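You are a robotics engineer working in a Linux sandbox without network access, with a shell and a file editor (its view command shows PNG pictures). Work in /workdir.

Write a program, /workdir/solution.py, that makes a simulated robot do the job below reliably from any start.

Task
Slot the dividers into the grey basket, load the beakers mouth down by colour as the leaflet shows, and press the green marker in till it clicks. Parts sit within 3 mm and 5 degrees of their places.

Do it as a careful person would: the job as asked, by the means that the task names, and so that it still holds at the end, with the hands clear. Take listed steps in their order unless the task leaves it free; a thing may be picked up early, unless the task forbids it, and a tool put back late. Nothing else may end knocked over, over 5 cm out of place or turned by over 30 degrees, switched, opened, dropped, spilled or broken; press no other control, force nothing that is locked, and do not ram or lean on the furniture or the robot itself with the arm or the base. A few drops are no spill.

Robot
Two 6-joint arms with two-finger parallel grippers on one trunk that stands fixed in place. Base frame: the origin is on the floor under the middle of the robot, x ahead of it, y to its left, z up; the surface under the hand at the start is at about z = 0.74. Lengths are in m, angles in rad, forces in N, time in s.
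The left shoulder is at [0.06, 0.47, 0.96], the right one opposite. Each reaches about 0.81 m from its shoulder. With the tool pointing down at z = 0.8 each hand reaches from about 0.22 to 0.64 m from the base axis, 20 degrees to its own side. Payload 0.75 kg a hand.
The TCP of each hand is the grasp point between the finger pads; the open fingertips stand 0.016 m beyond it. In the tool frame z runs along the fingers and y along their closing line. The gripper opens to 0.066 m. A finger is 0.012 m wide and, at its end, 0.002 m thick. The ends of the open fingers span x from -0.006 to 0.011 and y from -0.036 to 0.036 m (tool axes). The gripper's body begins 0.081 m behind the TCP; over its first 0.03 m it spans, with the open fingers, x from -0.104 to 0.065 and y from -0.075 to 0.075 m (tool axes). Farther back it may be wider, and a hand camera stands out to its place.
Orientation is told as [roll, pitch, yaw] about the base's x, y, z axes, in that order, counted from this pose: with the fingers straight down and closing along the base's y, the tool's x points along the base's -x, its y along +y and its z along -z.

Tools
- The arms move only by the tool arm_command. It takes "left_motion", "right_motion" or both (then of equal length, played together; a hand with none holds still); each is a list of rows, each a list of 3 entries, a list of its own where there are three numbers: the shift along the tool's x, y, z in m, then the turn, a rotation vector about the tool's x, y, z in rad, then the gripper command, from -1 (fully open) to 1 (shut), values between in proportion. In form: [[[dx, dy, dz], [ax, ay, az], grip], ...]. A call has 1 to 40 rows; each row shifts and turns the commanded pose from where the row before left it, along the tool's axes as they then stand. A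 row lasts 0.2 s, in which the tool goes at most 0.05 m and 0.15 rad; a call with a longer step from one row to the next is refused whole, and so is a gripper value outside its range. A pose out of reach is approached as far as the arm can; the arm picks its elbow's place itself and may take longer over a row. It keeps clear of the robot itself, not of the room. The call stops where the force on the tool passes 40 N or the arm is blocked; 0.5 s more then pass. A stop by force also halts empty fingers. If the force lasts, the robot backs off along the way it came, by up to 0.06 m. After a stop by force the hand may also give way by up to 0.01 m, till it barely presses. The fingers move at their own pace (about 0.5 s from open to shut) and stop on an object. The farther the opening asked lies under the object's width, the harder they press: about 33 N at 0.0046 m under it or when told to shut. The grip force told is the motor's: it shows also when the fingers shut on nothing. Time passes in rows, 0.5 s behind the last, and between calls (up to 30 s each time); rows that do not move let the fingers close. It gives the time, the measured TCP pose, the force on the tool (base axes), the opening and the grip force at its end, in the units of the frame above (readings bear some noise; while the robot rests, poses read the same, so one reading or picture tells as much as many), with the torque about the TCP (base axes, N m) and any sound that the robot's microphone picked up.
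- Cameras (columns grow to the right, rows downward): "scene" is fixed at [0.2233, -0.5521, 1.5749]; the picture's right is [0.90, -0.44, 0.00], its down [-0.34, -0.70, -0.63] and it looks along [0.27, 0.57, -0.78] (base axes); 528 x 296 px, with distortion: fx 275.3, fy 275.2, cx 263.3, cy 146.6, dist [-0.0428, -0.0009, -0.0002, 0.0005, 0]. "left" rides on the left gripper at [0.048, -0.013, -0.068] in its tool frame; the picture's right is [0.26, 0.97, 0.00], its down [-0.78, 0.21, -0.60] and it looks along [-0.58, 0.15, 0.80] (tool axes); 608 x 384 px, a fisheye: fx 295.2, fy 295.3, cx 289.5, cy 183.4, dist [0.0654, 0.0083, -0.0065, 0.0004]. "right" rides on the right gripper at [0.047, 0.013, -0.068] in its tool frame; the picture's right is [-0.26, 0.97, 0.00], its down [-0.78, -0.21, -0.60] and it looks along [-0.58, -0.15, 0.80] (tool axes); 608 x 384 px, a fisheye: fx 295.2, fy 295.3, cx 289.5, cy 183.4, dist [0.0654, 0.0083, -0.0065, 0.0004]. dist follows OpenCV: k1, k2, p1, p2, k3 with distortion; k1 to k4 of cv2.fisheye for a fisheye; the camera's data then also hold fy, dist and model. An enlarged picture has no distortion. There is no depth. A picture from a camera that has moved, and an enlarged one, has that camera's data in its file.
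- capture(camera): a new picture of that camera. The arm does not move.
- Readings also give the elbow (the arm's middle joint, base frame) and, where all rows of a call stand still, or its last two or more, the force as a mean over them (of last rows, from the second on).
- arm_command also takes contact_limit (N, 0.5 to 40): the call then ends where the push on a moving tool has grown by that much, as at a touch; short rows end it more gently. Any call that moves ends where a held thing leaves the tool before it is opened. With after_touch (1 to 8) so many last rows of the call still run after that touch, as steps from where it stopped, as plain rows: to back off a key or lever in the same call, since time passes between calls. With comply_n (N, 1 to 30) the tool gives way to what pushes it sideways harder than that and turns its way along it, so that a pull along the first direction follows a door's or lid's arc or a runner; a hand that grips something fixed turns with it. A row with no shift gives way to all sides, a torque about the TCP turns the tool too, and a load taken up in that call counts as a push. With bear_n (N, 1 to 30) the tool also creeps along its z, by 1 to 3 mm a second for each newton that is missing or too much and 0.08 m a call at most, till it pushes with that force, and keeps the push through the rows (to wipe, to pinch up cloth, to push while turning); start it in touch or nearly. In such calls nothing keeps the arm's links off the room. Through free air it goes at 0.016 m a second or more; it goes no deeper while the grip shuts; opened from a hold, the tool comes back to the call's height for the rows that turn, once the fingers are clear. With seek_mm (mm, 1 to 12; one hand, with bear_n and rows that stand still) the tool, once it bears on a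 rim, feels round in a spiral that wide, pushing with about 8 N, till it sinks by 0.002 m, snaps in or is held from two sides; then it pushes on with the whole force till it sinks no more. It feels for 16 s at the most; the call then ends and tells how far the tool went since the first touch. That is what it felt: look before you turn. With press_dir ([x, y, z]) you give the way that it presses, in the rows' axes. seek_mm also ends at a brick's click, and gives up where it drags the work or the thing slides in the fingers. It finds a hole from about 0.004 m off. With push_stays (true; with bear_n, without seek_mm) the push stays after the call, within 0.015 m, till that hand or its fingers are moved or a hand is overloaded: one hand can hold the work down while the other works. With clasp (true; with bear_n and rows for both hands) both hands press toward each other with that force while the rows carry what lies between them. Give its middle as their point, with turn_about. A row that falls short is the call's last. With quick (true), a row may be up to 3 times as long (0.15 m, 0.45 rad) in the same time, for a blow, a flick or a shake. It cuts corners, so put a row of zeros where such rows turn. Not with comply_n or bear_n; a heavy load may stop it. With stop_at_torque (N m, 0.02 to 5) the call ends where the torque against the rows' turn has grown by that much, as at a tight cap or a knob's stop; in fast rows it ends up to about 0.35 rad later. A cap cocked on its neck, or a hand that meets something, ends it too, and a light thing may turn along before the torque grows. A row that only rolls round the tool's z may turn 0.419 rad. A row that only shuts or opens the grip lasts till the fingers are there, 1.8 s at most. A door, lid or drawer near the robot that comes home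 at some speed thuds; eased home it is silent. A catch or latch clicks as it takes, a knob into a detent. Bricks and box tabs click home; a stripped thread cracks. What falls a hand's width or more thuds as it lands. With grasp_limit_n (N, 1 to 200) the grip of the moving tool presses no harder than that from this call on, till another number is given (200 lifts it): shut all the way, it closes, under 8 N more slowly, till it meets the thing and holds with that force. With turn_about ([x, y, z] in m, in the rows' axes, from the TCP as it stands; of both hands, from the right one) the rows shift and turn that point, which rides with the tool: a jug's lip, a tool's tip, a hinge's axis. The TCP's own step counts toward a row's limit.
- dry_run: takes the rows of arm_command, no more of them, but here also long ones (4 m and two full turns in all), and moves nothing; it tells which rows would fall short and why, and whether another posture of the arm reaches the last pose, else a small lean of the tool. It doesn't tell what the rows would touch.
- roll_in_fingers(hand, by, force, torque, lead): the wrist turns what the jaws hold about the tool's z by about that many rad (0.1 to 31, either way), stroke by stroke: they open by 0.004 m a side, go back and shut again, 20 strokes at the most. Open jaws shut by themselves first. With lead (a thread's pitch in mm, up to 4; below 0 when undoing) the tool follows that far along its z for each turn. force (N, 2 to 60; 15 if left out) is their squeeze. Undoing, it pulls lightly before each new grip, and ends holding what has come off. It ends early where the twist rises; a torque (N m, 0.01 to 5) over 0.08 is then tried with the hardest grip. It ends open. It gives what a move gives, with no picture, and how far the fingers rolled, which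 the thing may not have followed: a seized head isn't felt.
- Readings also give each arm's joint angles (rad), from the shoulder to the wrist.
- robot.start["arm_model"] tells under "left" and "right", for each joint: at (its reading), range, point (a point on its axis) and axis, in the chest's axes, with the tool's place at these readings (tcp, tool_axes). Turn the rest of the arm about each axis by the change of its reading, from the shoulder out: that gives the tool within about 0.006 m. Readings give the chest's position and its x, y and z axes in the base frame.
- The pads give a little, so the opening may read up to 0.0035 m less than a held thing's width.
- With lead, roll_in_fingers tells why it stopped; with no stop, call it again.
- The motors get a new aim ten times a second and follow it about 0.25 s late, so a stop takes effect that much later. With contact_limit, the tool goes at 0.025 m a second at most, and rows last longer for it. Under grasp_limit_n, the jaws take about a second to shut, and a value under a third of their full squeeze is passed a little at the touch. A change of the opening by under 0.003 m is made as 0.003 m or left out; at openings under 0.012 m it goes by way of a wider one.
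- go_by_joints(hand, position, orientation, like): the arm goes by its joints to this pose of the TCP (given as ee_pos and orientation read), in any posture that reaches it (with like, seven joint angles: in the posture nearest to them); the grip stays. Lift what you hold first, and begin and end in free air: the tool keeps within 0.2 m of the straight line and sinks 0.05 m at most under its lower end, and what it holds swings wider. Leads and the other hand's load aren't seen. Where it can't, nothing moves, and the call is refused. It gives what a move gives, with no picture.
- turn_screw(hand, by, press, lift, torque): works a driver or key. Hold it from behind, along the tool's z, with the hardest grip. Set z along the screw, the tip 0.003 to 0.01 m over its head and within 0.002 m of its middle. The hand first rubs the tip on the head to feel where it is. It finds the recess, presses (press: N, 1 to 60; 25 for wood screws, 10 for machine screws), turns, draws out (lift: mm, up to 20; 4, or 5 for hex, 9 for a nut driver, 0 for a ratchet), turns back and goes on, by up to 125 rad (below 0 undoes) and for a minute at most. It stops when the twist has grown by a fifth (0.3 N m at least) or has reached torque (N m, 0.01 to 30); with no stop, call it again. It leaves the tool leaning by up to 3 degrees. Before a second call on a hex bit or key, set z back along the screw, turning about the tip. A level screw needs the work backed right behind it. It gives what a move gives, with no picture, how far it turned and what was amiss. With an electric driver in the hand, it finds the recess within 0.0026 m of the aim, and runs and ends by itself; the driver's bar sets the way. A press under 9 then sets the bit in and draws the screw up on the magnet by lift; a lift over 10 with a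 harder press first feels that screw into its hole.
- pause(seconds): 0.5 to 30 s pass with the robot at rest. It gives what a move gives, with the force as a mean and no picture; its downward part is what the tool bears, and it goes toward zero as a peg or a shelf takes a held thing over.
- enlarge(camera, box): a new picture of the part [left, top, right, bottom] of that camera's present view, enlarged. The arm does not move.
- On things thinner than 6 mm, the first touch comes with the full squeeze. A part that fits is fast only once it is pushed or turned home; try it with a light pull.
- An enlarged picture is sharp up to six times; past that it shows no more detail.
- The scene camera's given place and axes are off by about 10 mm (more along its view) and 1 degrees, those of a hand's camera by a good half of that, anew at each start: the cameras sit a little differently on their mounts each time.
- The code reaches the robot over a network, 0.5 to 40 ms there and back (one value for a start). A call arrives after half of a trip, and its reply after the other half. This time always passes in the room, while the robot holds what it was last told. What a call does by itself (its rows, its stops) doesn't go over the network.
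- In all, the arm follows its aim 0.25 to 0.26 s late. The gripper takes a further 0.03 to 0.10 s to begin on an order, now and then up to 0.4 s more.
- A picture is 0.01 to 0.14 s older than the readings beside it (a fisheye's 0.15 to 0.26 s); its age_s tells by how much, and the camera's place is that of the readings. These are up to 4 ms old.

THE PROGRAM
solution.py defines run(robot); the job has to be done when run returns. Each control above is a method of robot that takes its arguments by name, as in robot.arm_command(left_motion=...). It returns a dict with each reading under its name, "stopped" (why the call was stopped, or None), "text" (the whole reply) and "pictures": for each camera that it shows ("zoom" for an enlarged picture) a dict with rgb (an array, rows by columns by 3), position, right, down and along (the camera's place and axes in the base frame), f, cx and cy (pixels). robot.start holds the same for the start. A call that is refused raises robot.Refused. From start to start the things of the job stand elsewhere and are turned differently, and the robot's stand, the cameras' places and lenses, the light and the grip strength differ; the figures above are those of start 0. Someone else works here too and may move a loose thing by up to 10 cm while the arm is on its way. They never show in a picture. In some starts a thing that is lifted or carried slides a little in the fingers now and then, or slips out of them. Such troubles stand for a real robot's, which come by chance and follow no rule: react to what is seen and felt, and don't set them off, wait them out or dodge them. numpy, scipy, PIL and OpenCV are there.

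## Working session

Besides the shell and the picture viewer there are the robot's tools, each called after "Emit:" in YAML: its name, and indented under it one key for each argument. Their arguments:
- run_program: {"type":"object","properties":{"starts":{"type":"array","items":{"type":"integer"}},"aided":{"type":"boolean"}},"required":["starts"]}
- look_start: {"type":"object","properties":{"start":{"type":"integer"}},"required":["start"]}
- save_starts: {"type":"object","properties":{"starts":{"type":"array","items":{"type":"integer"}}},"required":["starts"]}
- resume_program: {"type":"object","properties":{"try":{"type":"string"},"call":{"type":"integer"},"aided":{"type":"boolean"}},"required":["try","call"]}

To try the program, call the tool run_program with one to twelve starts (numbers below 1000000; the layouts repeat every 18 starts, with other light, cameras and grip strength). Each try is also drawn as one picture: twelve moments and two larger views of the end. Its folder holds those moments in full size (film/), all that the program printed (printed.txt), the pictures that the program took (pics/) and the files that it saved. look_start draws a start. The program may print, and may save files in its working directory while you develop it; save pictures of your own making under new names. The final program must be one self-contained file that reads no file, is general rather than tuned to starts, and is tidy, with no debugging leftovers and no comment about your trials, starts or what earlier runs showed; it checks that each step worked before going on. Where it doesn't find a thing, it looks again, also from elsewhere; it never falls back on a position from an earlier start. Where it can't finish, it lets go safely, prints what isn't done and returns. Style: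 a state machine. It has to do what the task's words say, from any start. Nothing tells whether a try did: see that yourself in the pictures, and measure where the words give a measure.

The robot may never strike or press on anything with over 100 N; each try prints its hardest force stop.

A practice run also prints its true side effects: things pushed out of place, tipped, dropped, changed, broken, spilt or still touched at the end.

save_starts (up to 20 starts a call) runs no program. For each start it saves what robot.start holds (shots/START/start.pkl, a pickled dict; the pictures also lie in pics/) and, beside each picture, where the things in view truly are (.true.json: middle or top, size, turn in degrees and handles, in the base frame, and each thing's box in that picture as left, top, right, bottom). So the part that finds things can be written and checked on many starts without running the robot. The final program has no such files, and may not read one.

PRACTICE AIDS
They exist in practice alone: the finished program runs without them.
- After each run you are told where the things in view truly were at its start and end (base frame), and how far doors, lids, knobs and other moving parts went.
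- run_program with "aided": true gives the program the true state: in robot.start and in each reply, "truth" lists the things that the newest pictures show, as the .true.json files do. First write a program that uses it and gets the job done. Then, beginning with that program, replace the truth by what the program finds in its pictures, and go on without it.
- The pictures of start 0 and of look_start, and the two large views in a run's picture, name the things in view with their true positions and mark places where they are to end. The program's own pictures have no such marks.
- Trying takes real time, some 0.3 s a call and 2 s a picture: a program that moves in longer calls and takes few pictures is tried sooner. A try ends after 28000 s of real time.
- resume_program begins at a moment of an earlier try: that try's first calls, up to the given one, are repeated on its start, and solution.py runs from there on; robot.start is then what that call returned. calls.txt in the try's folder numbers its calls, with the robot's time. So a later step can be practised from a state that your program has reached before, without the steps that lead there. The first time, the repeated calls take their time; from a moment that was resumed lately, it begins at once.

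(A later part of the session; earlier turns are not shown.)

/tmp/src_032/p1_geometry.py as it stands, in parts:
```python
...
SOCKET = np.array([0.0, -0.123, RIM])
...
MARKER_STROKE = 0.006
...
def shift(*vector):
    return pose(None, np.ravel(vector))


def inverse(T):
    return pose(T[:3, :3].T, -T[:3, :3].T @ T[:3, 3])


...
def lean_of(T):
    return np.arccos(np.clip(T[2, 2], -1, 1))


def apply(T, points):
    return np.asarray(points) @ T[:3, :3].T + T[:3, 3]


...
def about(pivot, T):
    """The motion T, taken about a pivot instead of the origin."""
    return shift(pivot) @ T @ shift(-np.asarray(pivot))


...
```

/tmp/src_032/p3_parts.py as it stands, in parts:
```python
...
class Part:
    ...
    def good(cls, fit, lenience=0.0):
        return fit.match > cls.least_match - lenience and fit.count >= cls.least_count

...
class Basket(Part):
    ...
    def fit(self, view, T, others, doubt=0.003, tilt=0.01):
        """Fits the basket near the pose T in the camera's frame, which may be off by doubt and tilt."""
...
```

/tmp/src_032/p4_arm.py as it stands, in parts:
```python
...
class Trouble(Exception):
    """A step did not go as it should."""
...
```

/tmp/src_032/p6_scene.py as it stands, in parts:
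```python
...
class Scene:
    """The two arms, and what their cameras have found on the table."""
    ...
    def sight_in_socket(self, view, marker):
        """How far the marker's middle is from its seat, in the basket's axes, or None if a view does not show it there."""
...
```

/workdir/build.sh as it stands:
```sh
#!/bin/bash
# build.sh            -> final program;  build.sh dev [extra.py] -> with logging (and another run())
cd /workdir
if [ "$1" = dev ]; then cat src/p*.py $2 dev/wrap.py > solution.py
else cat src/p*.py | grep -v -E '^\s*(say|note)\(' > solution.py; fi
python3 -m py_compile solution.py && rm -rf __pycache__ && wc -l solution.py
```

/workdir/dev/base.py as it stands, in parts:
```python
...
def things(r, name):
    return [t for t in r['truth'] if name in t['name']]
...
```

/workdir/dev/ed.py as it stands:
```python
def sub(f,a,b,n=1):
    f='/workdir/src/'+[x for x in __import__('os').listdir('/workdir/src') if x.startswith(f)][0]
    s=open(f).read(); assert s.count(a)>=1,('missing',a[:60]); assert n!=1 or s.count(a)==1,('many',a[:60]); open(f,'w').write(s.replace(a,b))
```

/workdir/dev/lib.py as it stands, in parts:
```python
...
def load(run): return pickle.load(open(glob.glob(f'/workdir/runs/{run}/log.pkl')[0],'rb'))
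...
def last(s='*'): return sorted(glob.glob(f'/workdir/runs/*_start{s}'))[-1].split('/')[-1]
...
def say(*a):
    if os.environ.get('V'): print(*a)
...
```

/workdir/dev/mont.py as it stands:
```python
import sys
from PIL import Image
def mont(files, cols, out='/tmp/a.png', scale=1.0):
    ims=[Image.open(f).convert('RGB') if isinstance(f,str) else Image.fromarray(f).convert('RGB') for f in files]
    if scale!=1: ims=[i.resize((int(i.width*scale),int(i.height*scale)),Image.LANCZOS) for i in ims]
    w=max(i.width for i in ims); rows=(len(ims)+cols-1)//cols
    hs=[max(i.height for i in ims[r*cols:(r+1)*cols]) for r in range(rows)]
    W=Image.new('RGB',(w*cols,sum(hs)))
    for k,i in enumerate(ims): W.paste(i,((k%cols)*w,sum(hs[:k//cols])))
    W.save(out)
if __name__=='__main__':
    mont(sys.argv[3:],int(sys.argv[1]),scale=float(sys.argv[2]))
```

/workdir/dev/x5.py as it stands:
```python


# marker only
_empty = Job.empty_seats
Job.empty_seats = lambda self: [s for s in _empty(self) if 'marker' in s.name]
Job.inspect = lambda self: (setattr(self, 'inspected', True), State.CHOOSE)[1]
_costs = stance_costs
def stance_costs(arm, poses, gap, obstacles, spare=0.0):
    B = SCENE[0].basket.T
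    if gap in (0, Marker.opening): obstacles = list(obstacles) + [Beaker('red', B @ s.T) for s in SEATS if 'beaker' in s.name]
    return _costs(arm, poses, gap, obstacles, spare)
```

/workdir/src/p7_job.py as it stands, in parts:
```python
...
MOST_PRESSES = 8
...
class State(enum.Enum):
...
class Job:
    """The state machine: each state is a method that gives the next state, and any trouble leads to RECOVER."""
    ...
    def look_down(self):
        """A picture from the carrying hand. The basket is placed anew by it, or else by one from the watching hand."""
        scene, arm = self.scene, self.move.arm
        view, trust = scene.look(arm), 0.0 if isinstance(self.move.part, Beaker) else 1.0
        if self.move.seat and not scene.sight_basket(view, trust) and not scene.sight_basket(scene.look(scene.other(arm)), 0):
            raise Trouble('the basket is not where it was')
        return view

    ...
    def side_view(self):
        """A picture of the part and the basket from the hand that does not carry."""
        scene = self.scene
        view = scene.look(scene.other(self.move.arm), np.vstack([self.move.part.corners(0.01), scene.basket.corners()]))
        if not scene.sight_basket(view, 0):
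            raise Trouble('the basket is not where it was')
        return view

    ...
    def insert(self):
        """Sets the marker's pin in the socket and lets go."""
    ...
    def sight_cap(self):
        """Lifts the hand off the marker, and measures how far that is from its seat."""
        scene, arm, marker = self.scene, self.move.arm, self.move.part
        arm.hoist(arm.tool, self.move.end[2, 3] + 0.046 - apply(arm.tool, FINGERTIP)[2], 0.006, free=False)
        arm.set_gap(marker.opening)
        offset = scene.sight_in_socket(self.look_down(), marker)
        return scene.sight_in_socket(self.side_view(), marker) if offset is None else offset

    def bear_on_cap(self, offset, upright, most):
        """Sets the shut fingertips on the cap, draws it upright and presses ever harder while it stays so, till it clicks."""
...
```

Emit:
run_program:
  starts: [75,93,95]
  aided: true

```text
start 75: the program ran to its end; ended at 350 s after 241 calls; force stops 0; side effects: none; picture: runs/034_start75/film.png
truly, at the start (base frame, m): grey beaker basket middle [0.482, 0.007, 0.766], turned 54.0 degrees; long black divider middle [0.454, 0.299, 0.768], turned -72.0 degrees; short white divider middle [0.503, 0.315, 0.768], turned 108.0 degrees; long black divider middle [0.553, 0.331, 0.768], turned -72.0 degrees; short white divider middle [0.602, 0.347, 0.768], turned 108.0 degrees; blue beaker middle [0.394, -0.22, 0.784], turned 100.0 degrees; blue beaker middle [0.499, -0.283, 0.784], turned 103.0 degrees; blue beaker middle [0.566, -0.375, 0.784], turned 103.0 degrees; yellow beaker middle [0.367, -0.303, 0.784], turned 89.0 degrees; yellow beaker middle [0.483, -0.415, 0.784], turned 86.0 degrees; yellow beaker middle [0.605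, -0.206, 0.784], turned 94.0 degrees; red beaker middle [0.341, -0.426, 0.784], turned 78.0 degrees; red beaker middle [0.481, -0.205, 0.784], turned 90.0 degrees; red beaker middle [0.593, -0.291, 0.784], turned 95.0 degrees; green marker middle [0.295, 0.247, 0.756], turned -102.0 degrees; marker block middle [0.295, 0.247, 0.747], turned -102.0 degrees
truly, at the end (base frame, m): grey beaker basket middle [0.412, 0.08, 0.766], turned 66.0 degrees; long black divider middle [0.454, 0.299, 0.768], turned -72.0 degrees; short white divider middle [0.503, 0.315, 0.768], turned 108.0 degrees; long black divider middle [0.553, 0.331, 0.768], turned -72.0 degrees; short white divider middle [0.602, 0.347, 0.768], turned 108.0 degrees; blue beaker middle [0.394, -0.22, 0.784], turned 100.0 degrees; blue beaker middle [0.499, -0.283, 0.784], turned 103.0 degrees; blue beaker middle [0.566, -0.375, 0.784], turned 103.0 degrees; yellow beaker middle [0.367, -0.303, 0.784], turned 89.0 degrees; yellow beaker middle [0.483, -0.415, 0.784], turned 86.0 degrees; yellow beaker middle [0.605, -0.206, 0.784], turned 94.0 degrees; red beaker middle [0.341, -0.426, 0.784], turned 78.0 degrees; red beaker middle [0.481, -0.205, 0.784], turned 90.0 degrees; green marker middle [0.512, 0.036, 0.794], turned -160.0 degrees; black filter handle middle [0.35, 0.65, 0.765], turned -90.0 degrees; handle block middle [0.35, 0.65, 0.747], turned -90.0 degrees
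after click (0, [0.515, 0.034, 0.794])
  [ 1.26 -1.02 -0.85] [8.9, -6.2, 20.0]
  under 14 (2, [0.514, 0.035, 0.794])
  after (1, [0.514, 0.035, 0.795])
  [ 1.55 -2.45 -0.77] [0.5, 2.1, 23.7]
  under 28 (2, [0.512, 0.037, 0.794])
  after (0, [0.512, 0.036, 0.794])
not done: the basket is not back where it stood

start 93: the program ran to its end; ended at 361 s after 246 calls; force stops 0; side effects: none; picture: runs/034_start93/film.png
truly, at the start (base frame, m): grey beaker basket middle [0.482, 0.007, 0.766], turned 54.0 degrees; long black divider middle [0.454, 0.3, 0.768], turned -72.0 degrees; short white divider middle [0.503, 0.316, 0.768], turned 108.0 degrees; long black divider middle [0.553, 0.331, 0.768], turned -72.0 degrees; short white divider middle [0.602, 0.347, 0.768], turned 108.0 degrees; blue beaker middle [0.394, -0.219, 0.784], turned 100.0 degrees; blue beaker middle [0.499, -0.283, 0.784], turned 104.0 degrees; blue beaker middle [0.567, -0.374, 0.784], turned 103.0 degrees; yellow beaker middle [0.367, -0.303, 0.784], turned 89.0 degrees; yellow beaker middle [0.483, -0.414, 0.784], turned 86.0 degrees; yellow beaker middle [0.605, -0.205, 0.784], turned 94.0 degrees; red beaker middle [0.341, -0.426, 0.784], turned 78.0 degrees; red beaker middle [0.481, -0.205, 0.784], turned 90.0 degrees; red beaker middle [0.593, -0.291, 0.784], turned 95.0 degrees; green marker middle [0.295, 0.247, 0.756], turned -102.0 degrees; marker block middle [0.295, 0.247, 0.747], turned -102.0 degrees
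truly, at the end (base frame, m): grey beaker basket middle [0.413, 0.074, 0.766], turned 66.0 degrees; long black divider middle [0.454, 0.3, 0.768], turned -72.0 degrees; short white divider middle [0.503, 0.316, 0.768], turned 108.0 degrees; long black divider middle [0.553, 0.331, 0.768], turned -72.0 degrees; short white divider middle [0.602, 0.347, 0.768], turned 108.0 degrees; blue beaker middle [0.394, -0.219, 0.784], turned 100.0 degrees; blue beaker middle [0.499, -0.283, 0.784], turned 104.0 degrees; blue beaker middle [0.567, -0.374, 0.784], turned 103.0 degrees; yellow beaker middle [0.367, -0.303, 0.784], turned 89.0 degrees; yellow beaker middle [0.483, -0.414, 0.784], turned 86.0 degrees; yellow beaker middle [0.605, -0.205, 0.784], turned 94.0 degrees; red beaker middle [0.341, -0.426, 0.784], turned 78.0 degrees; red beaker middle [0.481, -0.205, 0.784], turned 90.0 degrees; red beaker middle [0.593, -0.291, 0.784], turned 95.0 degrees; green marker middle [0.513, 0.029, 0.795], turned -161.0 degrees; black filter handle middle [0.35, 0.65, 0.765], turned -90.0 degrees
after click (1, [0.515, 0.032, 0.795])
  [ 0.64  2.65 -1.25] [0.8, 1.7, 15.0]
  under 14 (4, [0.515, 0.031, 0.795])
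  after (2, [0.515, 0.031, 0.795])
  [ 2.75  3.33 -1.19] [-3.4, -3.6, 23.8]
  under 28 (5, [0.513, 0.029, 0.795])
  after (2, [0.513, 0.029, 0.795])
not done: the basket is not back where it stood

start 95: the program ran to its end; ended at 305 s after 214 calls; force stops 0; side effects: none; picture: runs/034_start95/film.png
truly, at the start (base frame, m): grey beaker basket middle [0.499, 0.048, 0.766], turned -171.0 degrees; long black divider middle [0.494, 0.383, 0.768], turned -112.0 degrees; short white divider middle [0.542, 0.363, 0.768], turned 68.0 degrees; long black divider middle [0.59, 0.344, 0.768], turned -112.0 degrees; short white divider middle [0.638, 0.324, 0.768], turned 68.0 degrees; blue beaker middle [0.366, -0.167, 0.784], turned 83.0 degrees; blue beaker middle [0.471, -0.238, 0.784], turned 87.0 degrees; blue beaker middle [0.584, -0.379, 0.784], turned 70.0 degrees; yellow beaker middle [0.338, -0.253, 0.784], turned 76.0 degrees; yellow beaker middle [0.465, -0.377, 0.784], turned 84.0 degrees; yellow beaker middle [0.571, -0.167, 0.784], turned 90.0 degrees; red beaker middle [0.386, -0.352, 0.784], turned 82.0 degrees; red beaker middle [0.467, -0.155, 0.784], turned 116.0 degrees; red beaker middle [0.683, -0.249, 0.784], turned 105.0 degrees; green marker middle [0.307, 0.18, 0.756], turned -94.0 degrees; marker block middle [0.307, 0.18, 0.747], turned -94.0 degrees
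truly, at the end (base frame, m): grey beaker basket middle [0.498, 0.048, 0.766], turned -170.0 degrees; long black divider middle [0.494, 0.383, 0.768], turned -112.0 degrees; short white divider middle [0.542, 0.363, 0.768], turned 68.0 degrees; long black divider middle [0.59, 0.344, 0.768], turned -112.0 degrees; short white divider middle [0.638, 0.324, 0.768], turned 68.0 degrees; blue beaker middle [0.366, -0.167, 0.784], turned 83.0 degrees; blue beaker middle [0.471, -0.238, 0.784], turned 87.0 degrees; blue beaker middle [0.584, -0.379, 0.784], turned 70.0 degrees; yellow beaker middle [0.338, -0.253, 0.784], turned 76.0 degrees; yellow beaker middle [0.465, -0.377, 0.784], turned 84.0 degrees; yellow beaker middle [0.571, -0.167, 0.784], turned 90.0 degrees; red beaker middle [0.386, -0.352, 0.784], turned 82.0 degrees; red beaker middle [0.467, -0.155, 0.784], turned 116.0 degrees; red beaker middle [0.683, -0.249, 0.784], turned 105.0 degrees; green marker middle [0.48, 0.156, 0.794], turned -108.0 degrees; steel baffle middle [0.515, 0.631, 0.749], turned -90.0 degrees
after click (0, [0.48, 0.156, 0.794])
  [ 0.08  0.12 -0.39] [5.3, -3.0, 18.2]
  under 14 (1, [0.48, 0.156, 0.794])
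  after (0, [0.48, 0.156, 0.794])
  [ 0.3  -0.02  0.24] [7.9, -4.4, 32.6]
  under 28 (1, [0.479, 0.156, 0.794])
  after (0, [0.48, 0.156, 0.794])
```

```bash
cd /workdir/dev && cat > t_mt2.py <<'EOF'
from lib import *
rows=[]
for f in sorted(glob.glob('/workdir/runs/02[57]_*/say.txt')+glob.glob('/workdir/runs/03[34]_*/say.txt')):
    r=f.split('/')[3]; log=load(r); snap=False; v=None; B=None
    for e in log:
        if e[0]=='note' and e[1]=='say' and 'snap' in e[2]: snap=True
        if e[0]=='view': v=e
        if e[0]=='note' and e[1]=='say' and snap and 'socket' in e[2]:
            s=e[2].split('socket')[1]; last=s
        if e[0]=='note' and e[1]=='part' and snap and 'marker' in e[2]:
            m=[x for x in v[5] or [] if x['name']=='green marker']
            if m:
                o=np.array(last.split('[')[1].split(']')[0].split(),float)
                rows.append((m[0]['tilt'],r,last.split('[')[0],np.hypot(*o[:2]),o[2],np.degrees(lean_of(e[3])),v[1]))
for x in sorted(rows): print('%d %s %s off %.2f z %.2f lean %.1f %s'%x)
EOF
python3 t_mt2.py
```

```text
0 025_start87  0.68 82  off 0.07 z -0.70 lean 1.0 right
0 027_start123  0.74 94  off 0.11 z -0.74 lean 0.3 right
0 034_start75  0.85 187  off 0.19 z 0.18 lean 0.8 left
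0 034_start75  0.90 193  off 0.05 z 0.15 lean 0.4 left
0 034_start95  0.86 163  off 0.23 z -0.55 lean 0.7 left
0 034_start95  0.86 171  off 0.36 z -0.58 lean 0.2 left
0 034_start95  0.89 188  off 0.33 z -0.51 lean 0.3 left
1 025_start92  0.83 139  off 0.10 z -0.28 lean 1.5 right
1 033_start81  0.84 141  off 0.22 z -0.22 lean 0.9 left
1 033_start90  0.70 146  off 0.23 z -0.38 lean 1.5 right
1 034_start75  0.89 188  off 0.07 z 0.12 lean 0.8 left
1 034_start93  0.82 123  off 0.42 z 0.14 lean 0.2 right
2 025_start109  0.86 188  off 0.17 z 0.30 lean 2.1 left
2 025_start111  0.82 127  off 0.18 z 0.07 lean 2.0 right
2 025_start89  0.80 136  off 0.54 z -0.32 lean 1.3 right
2 025_start91  0.97 112  off 0.21 z -0.00 lean 1.5 left
2 027_start113  0.81 143  off 0.42 z -0.06 lean 2.0 left
2 027_start120  0.64 140  off 0.12 z 1.11 lean 1.1 left
2 027_start141  0.74 165  off 0.44 z 0.28 lean 2.5 right
2 027_start147  0.84 116  off 0.24 z -0.10 lean 2.1 right
2 033_start183  0.85 192  off 0.57 z 0.82 lean 2.5 left
2 033_start88  0.77 180  off 0.48 z 0.17 lean 1.7 left
2 034_start93  0.82 126  off 0.46 z -0.03 lean 1.4 right
2 034_start93  0.84 143  off 0.24 z 0.15 lean 2.1 right
3 025_start73  0.86 173  off 0.41 z 0.37 lean 2.5 left
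3 025_start93  0.90 191  off 0.67 z 0.78 lean 3.0 left
3 025_start95  0.87 171  off 0.79 z 0.13 lean 2.6 left
3 027_start104  0.77 178  off 0.77 z 0.68 lean 3.5 left
3 027_start110  0.73 112  off 0.70 z -0.36 lean 1.4 right
3 027_start127  0.88 154  off 0.25 z -0.05 lean 2.6 left
3 027_start165  0.87 193  off 0.85 z 1.26 lean 2.6 left
3 033_start114  0.78 170  off 0.72 z 0.51 lean 3.0 left
3 033_start78  0.71 142  off 0.59 z 0.88 lean 3.3 left
3 033_start83  0.99 80  off 0.73 z -0.98 lean 1.8 left
3 033_start85  0.70 127  off 0.70 z 0.28 lean 3.0 left
3 033_start86  0.76 172  off 0.75 z 0.27 lean 3.0 left
4 025_start75  0.90 195  off 0.84 z 0.87 lean 4.0 left
4 027_start116  0.78 163  off 0.91 z 0.64 lean 3.9 left
4 033_start79  0.83 173  off 0.70 z 0.57 lean 3.5 left
4 033_start82  0.75 171  off 0.83 z 0.46 lean 4.4 left
5 027_start124  0.74 185  off 1.12 z 0.91 lean 5.0 left
```

```bash
cd /workdir && grep -c heard runs/034*/say.txt; grep -n "sight_in_socket\|sight_cap\|CAP_LEVER" src/*.py && python3 - <<'EOF'
import sys; sys.path.insert(0,'/workdir/dev')
from ed import sub
sub('p6', '''        """How far the marker's middle is from its seat, in the basket's axes, or None if a view does not show it there."""''',
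'''        """The marker's pose in its seat's frame, with the shift of its middle, or None if a view does not show it there."""''')
sub('p6', '''        offset = apply(inverse(seat) @ fit.T, marker.middle) - marker.middle
        say('  socket %.2f %d' % (fit.match, fit.count), offset * 1e3)
''', '''        T = about(-marker.middle, inverse(seat) @ fit.T)
        say('  socket %.2f %d' % (fit.match, fit.count), T[:3, 3] * 1e3, np.degrees(T[:2, 2]))
''')
sub('p6', '''        return offset if marker.good(fit) and np.hypot(*offset[:2]) < 0.004 else None''', '''        return T if marker.good(fit) and np.hypot(*T[:2, 3]) < 0.004 else None''')
sub('p7', '''        """Lifts the hand off the marker, and measures how far that is from its seat."""''', '''        """Lifts the hand off the marker, and measures how that sits in its socket."""''')
sub('p7', '''        offset = scene.sight_in_socket(self.look_down(), marker)
        return scene.sight_in_socket(self.side_view(), marker) if offset is None else offset
''', '''        cap = scene.sight_in_socket(self.look_down(), marker)
        return scene.sight_in_socket(self.side_view(), marker) if cap is None else cap
''')
sub('p7', '''            offset = self.sight_cap()
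            if 'snap' in scene.sounds and (offset is None or offset[2] < 0.75 * MARKER_STROKE):
                marker.T, marker.unfinished, marker.fixed = scene.basket.T @ shift(SOCKET), False, True
                scene.basket.marked = True
                say('placed', marker.name, [0], offset)
                return State.CHOOSE
            self.counts['presses'] += 1
            if offset is None or self.counts['presses'] > MOST_PRESSES:
                scene.things.remove(marker)
                raise Trouble('the marker has not clicked')
            upright = 0.6 * offset[:2] if upright is None else 0.5 * upright
            self.bear_on_cap(offset, upright, min(22 + 3 * self.counts['presses'], 34))
''', '''            cap = self.sight_cap()
            if 'snap' in scene.sounds and (cap is None or cap[2, 3] < 0.75 * MARKER_STROKE):
                marker.T, marker.unfinished, marker.fixed = scene.basket.T @ shift(SOCKET), False, True
                scene.basket.marked = True
                return self.straighten(cap)
            self.counts['presses'] += 1
            if cap is None or self.counts['presses'] > MOST_PRESSES:
                scene.things.remove(marker)
                raise Trouble('the marker has not clicked')
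            upright = 0.6 * cap[:2, 3] if upright is None else 0.5 * upright
            self.bear_on_cap(cap[:3, 3], upright, min(22 + 3 * self.counts['presses'], 34))

    def straighten(self, cap):
        """Draws the clicked marker upright for as long as it is seen to lean."""
        for _ in range(4):
            if cap is None or lean_of(cap) < 0.045:
                break
            self.bear_on_cap(cap[:3, 3], cap[:2, 3] - 0.012 * cap[:2, 2], 9)
            cap = self.sight_cap()
        say('placed', 'green marker', [0])
        return State.CHOOSE
''')
EOF
grep -n "def about" -A4 src/p1_geometry.py; grep -n "def lean_of" -A3 src/p1_geometry.py
cat > dev/x8.py <<'EOF'


_sight_cap = Job.sight_cap
def _sight_cap2(self):
    cap = _sight_cap(self)
    m = [x for x in SPY.truth or [] if x['name'] == 'green marker']
    say('CAP', m and (m[0]['tilt'], m[0]['centre'][2]), cap is not None and '%.1f' % np.degrees(lean_of(cap)))
    return cap
Job.sight_cap = _sight_cap2
Scene.basket_strayed = lambda self: False
EOF
cat dev/x5.py dev/x8.py > /tmp/x58.py; ./build.sh dev /tmp/x58.py
```

```text
runs/034_start75/say.txt:1
runs/034_start93/say.txt:1
runs/034_start95/say.txt:1
src/p6_scene.py:330:            if self.sight_in_socket(view, marker) is not None:
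src/p6_scene.py:365:    def sight_in_socket(self, view, marker):
src/p7_job.py:15:CAP_LEVER = 1.6
src/p7_job.py:409:    def sight_cap(self):
src/p7_job.py:414:        offset = scene.sight_in_socket(self.look_down(), marker)
src/p7_job.py:415:        return scene.sight_in_socket(self.side_view(), marker) if offset is None else offset
src/p7_job.py:422:        touch, force = shift(axes @ [*(CAP_LEVER * (offset[:2] - upright)), 0]) @ goal, 3
src/p7_job.py:449:            offset = self.sight_cap()
139:def about(pivot, T):
140-    """The motion T, taken about a pivot instead of the origin."""
141-    return shift(pivot) @ T @ shift(-np.asarray(pivot))
142-
143-
106:def lean_of(T):
107-    return np.arccos(np.clip(T[2, 2], -1, 1))
108-
109-
2960 solution.py
```

```bash
cd /workdir && python3 - <<'EOF'
import sys; sys.path.insert(0,'/workdir/dev')
from ed import sub
sub('p6', '''"""The marker's pose in its seat's frame, with the shift of its middle, or None if a view does not show it there."""''',
'''"""How the marker is shifted and turned from its seat, about its middle, or None if a view does not show it there."""''')
EOF
./build.sh dev /tmp/x58.py
```

```text
2960 solution.py
```

Emit:
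run_program:
  starts: [124,82,116,79,104,165,86,110]
  aided: true

```text
start 124: the program ran to its end; ended at 285 s after 183 calls; force stops 0; side effects: none; picture: runs/035_start124/film.png
truly, at the start (base frame, m): grey beaker basket middle [0.467, 0.033, 0.766], turned -88.0 degrees; long black divider middle [0.45, 0.316, 0.768], turned -83.0 degrees; short white divider middle [0.502, 0.322, 0.768], turned 97.0 degrees; long black divider middle [0.554, 0.329, 0.768], turned -83.0 degrees; short white divider middle [0.605, 0.335, 0.768], turned 97.0 degrees; blue beaker middle [0.287, -0.149, 0.784], turned 112.0 degrees; blue beaker middle [0.414, -0.287, 0.784], turned 96.0 degrees; blue beaker middle [0.627, -0.371, 0.784], turned 81.0 degrees; yellow beaker middle [0.33, -0.282, 0.784], turned 76.0 degrees; yellow beaker middle [0.5, -0.421, 0.784], turned 113.0 degrees; yellow beaker middle [0.527, -0.148, 0.784], turned 79.0 degrees; red beaker middle [0.325, -0.388, 0.784], turned 122.0 degrees; red beaker middle [0.399, -0.19, 0.784], turned 86.0 degrees; red beaker middle [0.501, -0.266, 0.784], turned 91.0 degrees; green marker middle [0.336, 0.219, 0.756], turned -116.0 degrees; marker block middle [0.336, 0.219, 0.747], turned -116.0 degrees
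truly, at the end (base frame, m): grey beaker basket middle [0.466, 0.033, 0.766], turned -88.0 degrees; long black divider middle [0.45, 0.316, 0.768], turned -83.0 degrees; short white divider middle [0.502, 0.322, 0.768], turned 97.0 degrees; long black divider middle [0.554, 0.329, 0.768], turned -83.0 degrees; short white divider middle [0.605, 0.335, 0.768], turned 97.0 degrees; blue beaker middle [0.287, -0.149, 0.784], turned 112.0 degrees; blue beaker middle [0.414, -0.287, 0.784], turned 96.0 degrees; blue beaker middle [0.627, -0.371, 0.784], turned 81.0 degrees; yellow beaker middle [0.33, -0.282, 0.784], turned 76.0 degrees; yellow beaker middle [0.5, -0.421, 0.784], turned 113.0 degrees; yellow beaker middle [0.527, -0.148, 0.784], turned 79.0 degrees; red beaker middle [0.325, -0.388, 0.784], turned 122.0 degrees; red beaker middle [0.399, -0.19, 0.784], turned 86.0 degrees; red beaker middle [0.501, -0.266, 0.784], turned 91.0 degrees; green marker middle [0.357, 0.029, 0.795], turned -92.0 degrees; steel baffle middle [0.465, 0.581, 0.749], turned -90.0 degrees

start 82: the program ran to its end; ended at 360 s after 237 calls; force stops 0; side effects: none; picture: runs/035_start82/film.png
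truly, at the start (base frame, m): grey beaker basket middle [0.537, 0.049, 0.766], turned -74.0 degrees; long black divider middle [0.443, 0.436, 0.768], turned -126.0 degrees; short white divider middle [0.485, 0.405, 0.768], turned 54.0 degrees; long black divider middle [0.527, 0.375, 0.768], turned -126.0 degrees; short white divider middle [0.569, 0.345, 0.768], turned 54.0 degrees; blue beaker middle [0.322, -0.097, 0.784], turned 84.0 degrees; blue beaker middle [0.474, -0.258, 0.784], turned 82.0 degrees; blue beaker middle [0.657, -0.353, 0.784], turned 116.0 degrees; yellow beaker middle [0.336, -0.255, 0.784], turned 66.0 degrees; yellow beaker middle [0.562, -0.342, 0.784], turned 72.0 degrees; yellow beaker middle [0.594, -0.172, 0.784], turned 90.0 degrees; red beaker middle [0.42, -0.357, 0.784], turned 114.0 degrees; red beaker middle [0.462, -0.16, 0.784], turned 92.0 degrees; red beaker middle [0.682, -0.232, 0.784], turned 63.0 degrees; green marker middle [0.313, 0.279, 0.756], turned -76.0 degrees; marker block middle [0.313, 0.279, 0.747], turned -76.0 degrees
truly, at the end (base frame, m): grey beaker basket middle [0.536, 0.049, 0.766], turned -74.0 degrees; long black divider middle [0.443, 0.436, 0.768], turned -126.0 degrees; short white divider middle [0.485, 0.405, 0.768], turned 54.0 degrees; long black divider middle [0.527, 0.375, 0.768], turned -126.0 degrees; short white divider middle [0.569, 0.345, 0.768], turned 54.0 degrees; blue beaker middle [0.322, -0.097, 0.784], turned 84.0 degrees; blue beaker middle [0.474, -0.258, 0.784], turned 82.0 degrees; blue beaker middle [0.657, -0.353, 0.784], turned 116.0 degrees; yellow beaker middle [0.336, -0.255, 0.784], turned 66.0 degrees; yellow beaker middle [0.562, -0.342, 0.784], turned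 72.0 degrees; yellow beaker middle [0.594, -0.172, 0.784], turned 90.0 degrees; red beaker middle [0.42, -0.357, 0.784], turned 114.0 degrees; red beaker middle [0.462, -0.16, 0.784], turned 92.0 degrees; red beaker middle [0.682, -0.232, 0.784], turned 63.0 degrees; green marker middle [0.43, 0.018, 0.795], turned -70.0 degrees; divider stand middle [0.506, 0.39, 0.75], turned -126.0 degrees
press: the marker has not clicked

start 116: the program ran to its end; ended at 302 s after 198 calls; force stops 0; side effects: none; picture: runs/035_start116/film.png
truly, at the start (base frame, m): grey beaker basket middle [0.435, 0.04, 0.766], turned -98.0 degrees; long black divider middle [0.405, 0.312, 0.768], turned -82.0 degrees; short white divider middle [0.456, 0.319, 0.768], turned 98.0 degrees; long black divider middle [0.508, 0.327, 0.768], turned -82.0 degrees; short white divider middle [0.559, 0.334, 0.768], turned 98.0 degrees; blue beaker middle [0.344, -0.203, 0.784], turned 89.0 degrees; blue beaker middle [0.448, -0.285, 0.784], turned 81.0 degrees; blue beaker middle [0.535, -0.391, 0.784], turned 81.0 degrees; yellow beaker middle [0.293, -0.299, 0.784], turned 65.0 degrees; yellow beaker middle [0.413, -0.387, 0.784], turned 100.0 degrees; yellow beaker middle [0.577, -0.153, 0.784], turned 93.0 degrees; red beaker middle [0.327, -0.427, 0.784], turned 112.0 degrees; red beaker middle [0.468, -0.207, 0.784], turned 90.0 degrees; red beaker middle [0.546, -0.264, 0.784], turned 88.0 degrees; green marker middle [0.293, 0.222, 0.756], turned -70.0 degrees; marker block middle [0.293, 0.222, 0.747], turned -70.0 degrees
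truly, at the end (base frame, m): grey beaker basket middle [0.436, 0.039, 0.766], turned -97.0 degrees; long black divider middle [0.405, 0.312, 0.768], turned -82.0 degrees; short white divider middle [0.456, 0.319, 0.768], turned 98.0 degrees; long black divider middle [0.508, 0.327, 0.768], turned -82.0 degrees; short white divider middle [0.559, 0.334, 0.768], turned 98.0 degrees; blue beaker middle [0.344, -0.203, 0.784], turned 89.0 degrees; blue beaker middle [0.448, -0.285, 0.784], turned 81.0 degrees; blue beaker middle [0.535, -0.391, 0.784], turned 81.0 degrees; yellow beaker middle [0.293, -0.299, 0.784], turned 65.0 degrees; yellow beaker middle [0.413, -0.387, 0.784], turned 100.0 degrees; yellow beaker middle [0.577, -0.153, 0.784], turned 93.0 degrees; red beaker middle [0.327, -0.427, 0.784], turned 112.0 degrees; red beaker middle [0.468, -0.207, 0.784], turned 90.0 degrees; red beaker middle [0.546, -0.264, 0.784], turned 88.0 degrees; green marker middle [0.327, 0.054, 0.795], turned -55.0 degrees; steel baffle middle [0.465, 0.581, 0.749], turned -90.0 degrees

start 79: the program ran to its end; ended at 282 s after 186 calls; force stops 0; side effects: none; picture: runs/035_start79/film.png
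truly, at the start (base frame, m): grey beaker basket middle [0.524, 0.048, 0.766], turned -110.0 degrees; long black divider middle [0.426, 0.365, 0.768], turned -105.0 degrees; short white divider middle [0.477, 0.351, 0.768], turned 75.0 degrees; long black divider middle [0.527, 0.337, 0.768], turned -105.0 degrees; short white divider middle [0.577, 0.324, 0.768], turned 75.0 degrees; blue beaker middle [0.315, -0.143, 0.784], turned 112.0 degrees; blue beaker middle [0.466, -0.25, 0.784], turned 86.0 degrees; blue beaker middle [0.678, -0.263, 0.784], turned 76.0 degrees; yellow beaker middle [0.355, -0.234, 0.784], turned 86.0 degrees; yellow beaker middle [0.467, -0.371, 0.784], turned 74.0 degrees; yellow beaker middle [0.591, -0.165, 0.784], turned 77.0 degrees; red beaker middle [0.335, -0.36, 0.784], turned 100.0 degrees; red beaker middle [0.458, -0.161, 0.784], turned 104.0 degrees; red beaker middle [0.569, -0.297, 0.784], turned 79.0 degrees; green marker middle [0.321, 0.321, 0.756], turned -92.0 degrees; marker block middle [0.321, 0.321, 0.747], turned -92.0 degrees
truly, at the end (base frame, m): grey beaker basket middle [0.524, 0.047, 0.766], turned -110.0 degrees; long black divider middle [0.426, 0.365, 0.768], turned -105.0 degrees; short white divider middle [0.477, 0.351, 0.768], turned 75.0 degrees; long black divider middle [0.527, 0.337, 0.768], turned -105.0 degrees; short white divider middle [0.577, 0.324, 0.768], turned 75.0 degrees; blue beaker middle [0.315, -0.143, 0.784], turned 112.0 degrees; blue beaker middle [0.466, -0.25, 0.784], turned 86.0 degrees; blue beaker middle [0.678, -0.263, 0.784], turned 76.0 degrees; yellow beaker middle [0.355, -0.234, 0.784], turned 86.0 degrees; yellow beaker middle [0.467, -0.371, 0.784], turned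 74.0 degrees; yellow beaker middle [0.591, -0.165, 0.784], turned 77.0 degrees; red beaker middle [0.335, -0.36, 0.784], turned 100.0 degrees; red beaker middle [0.458, -0.161, 0.784], turned 104.0 degrees; red beaker middle [0.569, -0.297, 0.784], turned 79.0 degrees; green marker middle [0.42, 0.084, 0.795], turned -101.0 degrees; marker block middle [0.321, 0.321, 0.747], turned -92.0 degrees

start 104: the program ran to its end; ended at 352 s after 244 calls; force stops 0; side effects: none; picture: runs/035_start104/film.png
truly, at the start (base frame, m): grey beaker basket middle [0.504, -0.025, 0.766], turned -76.0 degrees; long black divider middle [0.424, 0.298, 0.768], turned -108.0 degrees; short white divider middle [0.474, 0.282, 0.768], turned 72.0 degrees; long black divider middle [0.523, 0.267, 0.768], turned -108.0 degrees; short white divider middle [0.573, 0.251, 0.768], turned 72.0 degrees; blue beaker middle [0.315, -0.222, 0.784], turned 85.0 degrees; blue beaker middle [0.491, -0.332, 0.784], turned 91.0 degrees; blue beaker middle [0.636, -0.464, 0.784], turned 98.0 degrees; yellow beaker middle [0.378, -0.308, 0.784], turned 84.0 degrees; yellow beaker middle [0.493, -0.427, 0.784], turned 57.0 degrees; yellow beaker middle [0.576, -0.263, 0.784], turned 77.0 degrees; red beaker middle [0.361, -0.466, 0.784], turned 120.0 degrees; red beaker middle [0.491, -0.242, 0.784], turned 104.0 degrees; red beaker middle [0.656, -0.298, 0.784], turned 91.0 degrees; green marker middle [0.296, 0.084, 0.756], turned -97.0 degrees; marker block middle [0.296, 0.084, 0.747], turned -97.0 degrees
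truly, at the end (base frame, m): grey beaker basket middle [0.504, -0.025, 0.766], turned -76.0 degrees; long black divider middle [0.424, 0.298, 0.768], turned -108.0 degrees; short white divider middle [0.474, 0.282, 0.768], turned 72.0 degrees; long black divider middle [0.523, 0.267, 0.768], turned -108.0 degrees; short white divider middle [0.573, 0.251, 0.768], turned 72.0 degrees; blue beaker middle [0.315, -0.222, 0.784], turned 85.0 degrees; blue beaker middle [0.491, -0.332, 0.784], turned 91.0 degrees; blue beaker middle [0.636, -0.464, 0.784], turned 98.0 degrees; yellow beaker middle [0.378, -0.308, 0.784], turned 84.0 degrees; yellow beaker middle [0.493, -0.427, 0.784], turned 57.0 degrees; yellow beaker middle [0.576, -0.263, 0.784], turned 77.0 degrees; red beaker middle [0.361, -0.466, 0.784], turned 120.0 degrees; red beaker middle [0.491, -0.242, 0.784], turned 104.0 degrees; red beaker middle [0.656, -0.298, 0.784], turned 91.0 degrees; green marker middle [0.397, -0.051, 0.795], turned -119.0 degrees; black filter handle middle [0.35, 0.6, 0.765], turned -90.0 degrees

start 165: the program ran to its end; ended at 325 s after 209 calls; force stops 0; side effects: none; picture: runs/035_start165/film.png
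truly, at the start (base frame, m): grey beaker basket middle [0.482, 0.007, 0.766], turned 54.0 degrees; long black divider middle [0.454, 0.299, 0.768], turned -72.0 degrees; short white divider middle [0.503, 0.315, 0.768], turned 108.0 degrees; long black divider middle [0.553, 0.331, 0.768], turned -72.0 degrees; short white divider middle [0.602, 0.347, 0.768], turned 108.0 degrees; blue beaker middle [0.394, -0.22, 0.784], turned 100.0 degrees; blue beaker middle [0.499, -0.283, 0.784], turned 103.0 degrees; blue beaker middle [0.566, -0.375, 0.784], turned 103.0 degrees; yellow beaker middle [0.367, -0.303, 0.784], turned 89.0 degrees; yellow beaker middle [0.483, -0.415, 0.784], turned 86.0 degrees; yellow beaker middle [0.605, -0.206, 0.784], turned 94.0 degrees; red beaker middle [0.341, -0.426, 0.784], turned 78.0 degrees; red beaker middle [0.481, -0.205, 0.784], turned 90.0 degrees; red beaker middle [0.593, -0.291, 0.784], turned 95.0 degrees; green marker middle [0.295, 0.247, 0.756], turned -102.0 degrees; marker block middle [0.295, 0.247, 0.747], turned -102.0 degrees
truly, at the end (base frame, m): grey beaker basket middle [0.41, 0.08, 0.766], turned 66.0 degrees; long black divider middle [0.454, 0.299, 0.768], turned -72.0 degrees; short white divider middle [0.503, 0.315, 0.768], turned 108.0 degrees; long black divider middle [0.553, 0.331, 0.768], turned -72.0 degrees; short white divider middle [0.602, 0.347, 0.768], turned 108.0 degrees; blue beaker middle [0.394, -0.22, 0.784], turned 100.0 degrees; blue beaker middle [0.499, -0.283, 0.784], turned 103.0 degrees; blue beaker middle [0.566, -0.375, 0.784], turned 103.0 degrees; yellow beaker middle [0.367, -0.303, 0.784], turned 89.0 degrees; yellow beaker middle [0.483, -0.415, 0.784], turned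 86.0 degrees; yellow beaker middle [0.605, -0.206, 0.784], turned 94.0 degrees; red beaker middle [0.341, -0.426, 0.784], turned 78.0 degrees; red beaker middle [0.481, -0.205, 0.784], turned 90.0 degrees; red beaker middle [0.593, -0.291, 0.784], turned 95.0 degrees; green marker middle [0.51, 0.036, 0.794], turned -161.0 degrees; marker block middle [0.296, 0.247, 0.747], turned -102.0 degrees

start 86: the program ran to its end; ended at 278 s after 178 calls; force stops 0; side effects: none; picture: runs/035_start86/film.png
truly, at the start (base frame, m): grey beaker basket middle [0.504, -0.025, 0.766], turned -76.0 degrees; long black divider middle [0.424, 0.298, 0.768], turned -108.0 degrees; short white divider middle [0.474, 0.282, 0.768], turned 72.0 degrees; long black divider middle [0.523, 0.267, 0.768], turned -108.0 degrees; short white divider middle [0.573, 0.251, 0.768], turned 72.0 degrees; blue beaker middle [0.315, -0.222, 0.784], turned 85.0 degrees; blue beaker middle [0.491, -0.332, 0.784], turned 91.0 degrees; blue beaker middle [0.636, -0.464, 0.784], turned 98.0 degrees; yellow beaker middle [0.378, -0.308, 0.784], turned 84.0 degrees; yellow beaker middle [0.493, -0.427, 0.784], turned 57.0 degrees; yellow beaker middle [0.576, -0.263, 0.784], turned 77.0 degrees; red beaker middle [0.361, -0.466, 0.784], turned 120.0 degrees; red beaker middle [0.491, -0.242, 0.784], turned 104.0 degrees; red beaker middle [0.656, -0.298, 0.784], turned 91.0 degrees; green marker middle [0.296, 0.084, 0.756], turned -97.0 degrees; marker block middle [0.296, 0.084, 0.747], turned -97.0 degrees
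truly, at the end (base frame, m): grey beaker basket middle [0.504, -0.024, 0.766], turned -77.0 degrees; long black divider middle [0.424, 0.298, 0.768], turned -108.0 degrees; short white divider middle [0.474, 0.282, 0.768], turned 72.0 degrees; long black divider middle [0.523, 0.267, 0.768], turned -108.0 degrees; short white divider middle [0.573, 0.251, 0.768], turned 72.0 degrees; blue beaker middle [0.315, -0.222, 0.784], turned 85.0 degrees; blue beaker middle [0.491, -0.332, 0.784], turned 91.0 degrees; blue beaker middle [0.636, -0.464, 0.784], turned 98.0 degrees; yellow beaker middle [0.378, -0.308, 0.784], turned 84.0 degrees; yellow beaker middle [0.493, -0.427, 0.784], turned 57.0 degrees; yellow beaker middle [0.576, -0.263, 0.784], turned 77.0 degrees; red beaker middle [0.361, -0.466, 0.784], turned 120.0 degrees; red beaker middle [0.491, -0.242, 0.784], turned 104.0 degrees; red beaker middle [0.656, -0.298, 0.784], turned 91.0 degrees; green marker middle [0.398, -0.05, 0.794], turned -119.0 degrees; black filter handle middle [0.35, 0.6, 0.765], turned -90.0 degrees

start 110: the program ran to its end; ended at 305 s after 203 calls; force stops 0; side effects: none; picture: runs/035_start110/film.png
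truly, at the start (base frame, m): grey beaker basket middle [0.463, 0.072, 0.766], turned -12.0 degrees; long black divider middle [0.468, 0.375, 0.768], turned -98.0 degrees; short white divider middle [0.519, 0.368, 0.768], turned 82.0 degrees; long black divider middle [0.571, 0.361, 0.768], turned -98.0 degrees; short white divider middle [0.622, 0.354, 0.768], turned 82.0 degrees; blue beaker middle [0.324, -0.151, 0.784], turned 68.0 degrees; blue beaker middle [0.463, -0.245, 0.784], turned 58.0 degrees; blue beaker middle [0.668, -0.354, 0.784], turned 114.0 degrees; yellow beaker middle [0.343, -0.236, 0.784], turned 84.0 degrees; yellow beaker middle [0.484, -0.375, 0.784], turned 100.0 degrees; yellow beaker middle [0.578, -0.131, 0.784], turned 84.0 degrees; red beaker middle [0.346, -0.371, 0.784], turned 122.0 degrees; red beaker middle [0.444, -0.152, 0.784], turned 89.0 degrees; red beaker middle [0.562, -0.271, 0.784], turned 112.0 degrees; green marker middle [0.365, 0.322, 0.756], turned -79.0 degrees; marker block middle [0.365, 0.322, 0.747], turned -79.0 degrees
truly, at the end (base frame, m): grey beaker basket middle [0.463, 0.071, 0.766], turned -12.0 degrees; long black divider middle [0.468, 0.375, 0.768], turned -98.0 degrees; short white divider middle [0.519, 0.368, 0.768], turned 82.0 degrees; long black divider middle [0.571, 0.361, 0.768], turned -98.0 degrees; short white divider middle [0.622, 0.354, 0.768], turned 82.0 degrees; blue beaker middle [0.324, -0.151, 0.784], turned 68.0 degrees; blue beaker middle [0.463, -0.245, 0.784], turned 58.0 degrees; blue beaker middle [0.668, -0.354, 0.784], turned 114.0 degrees; yellow beaker middle [0.343, -0.236, 0.784], turned 84.0 degrees; yellow beaker middle [0.484, -0.375, 0.784], turned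 100.0 degrees; yellow beaker middle [0.578, -0.131, 0.784], turned 84.0 degrees; red beaker middle [0.346, -0.371, 0.784], turned 122.0 degrees; red beaker middle [0.444, -0.152, 0.784], turned 89.0 degrees; red beaker middle [0.562, -0.271, 0.784], turned 112.0 degrees; green marker middle [0.44, -0.036, 0.794], turned 33.0 degrees; marker block middle [0.365, 0.322, 0.747], turned -79.0 degrees
```

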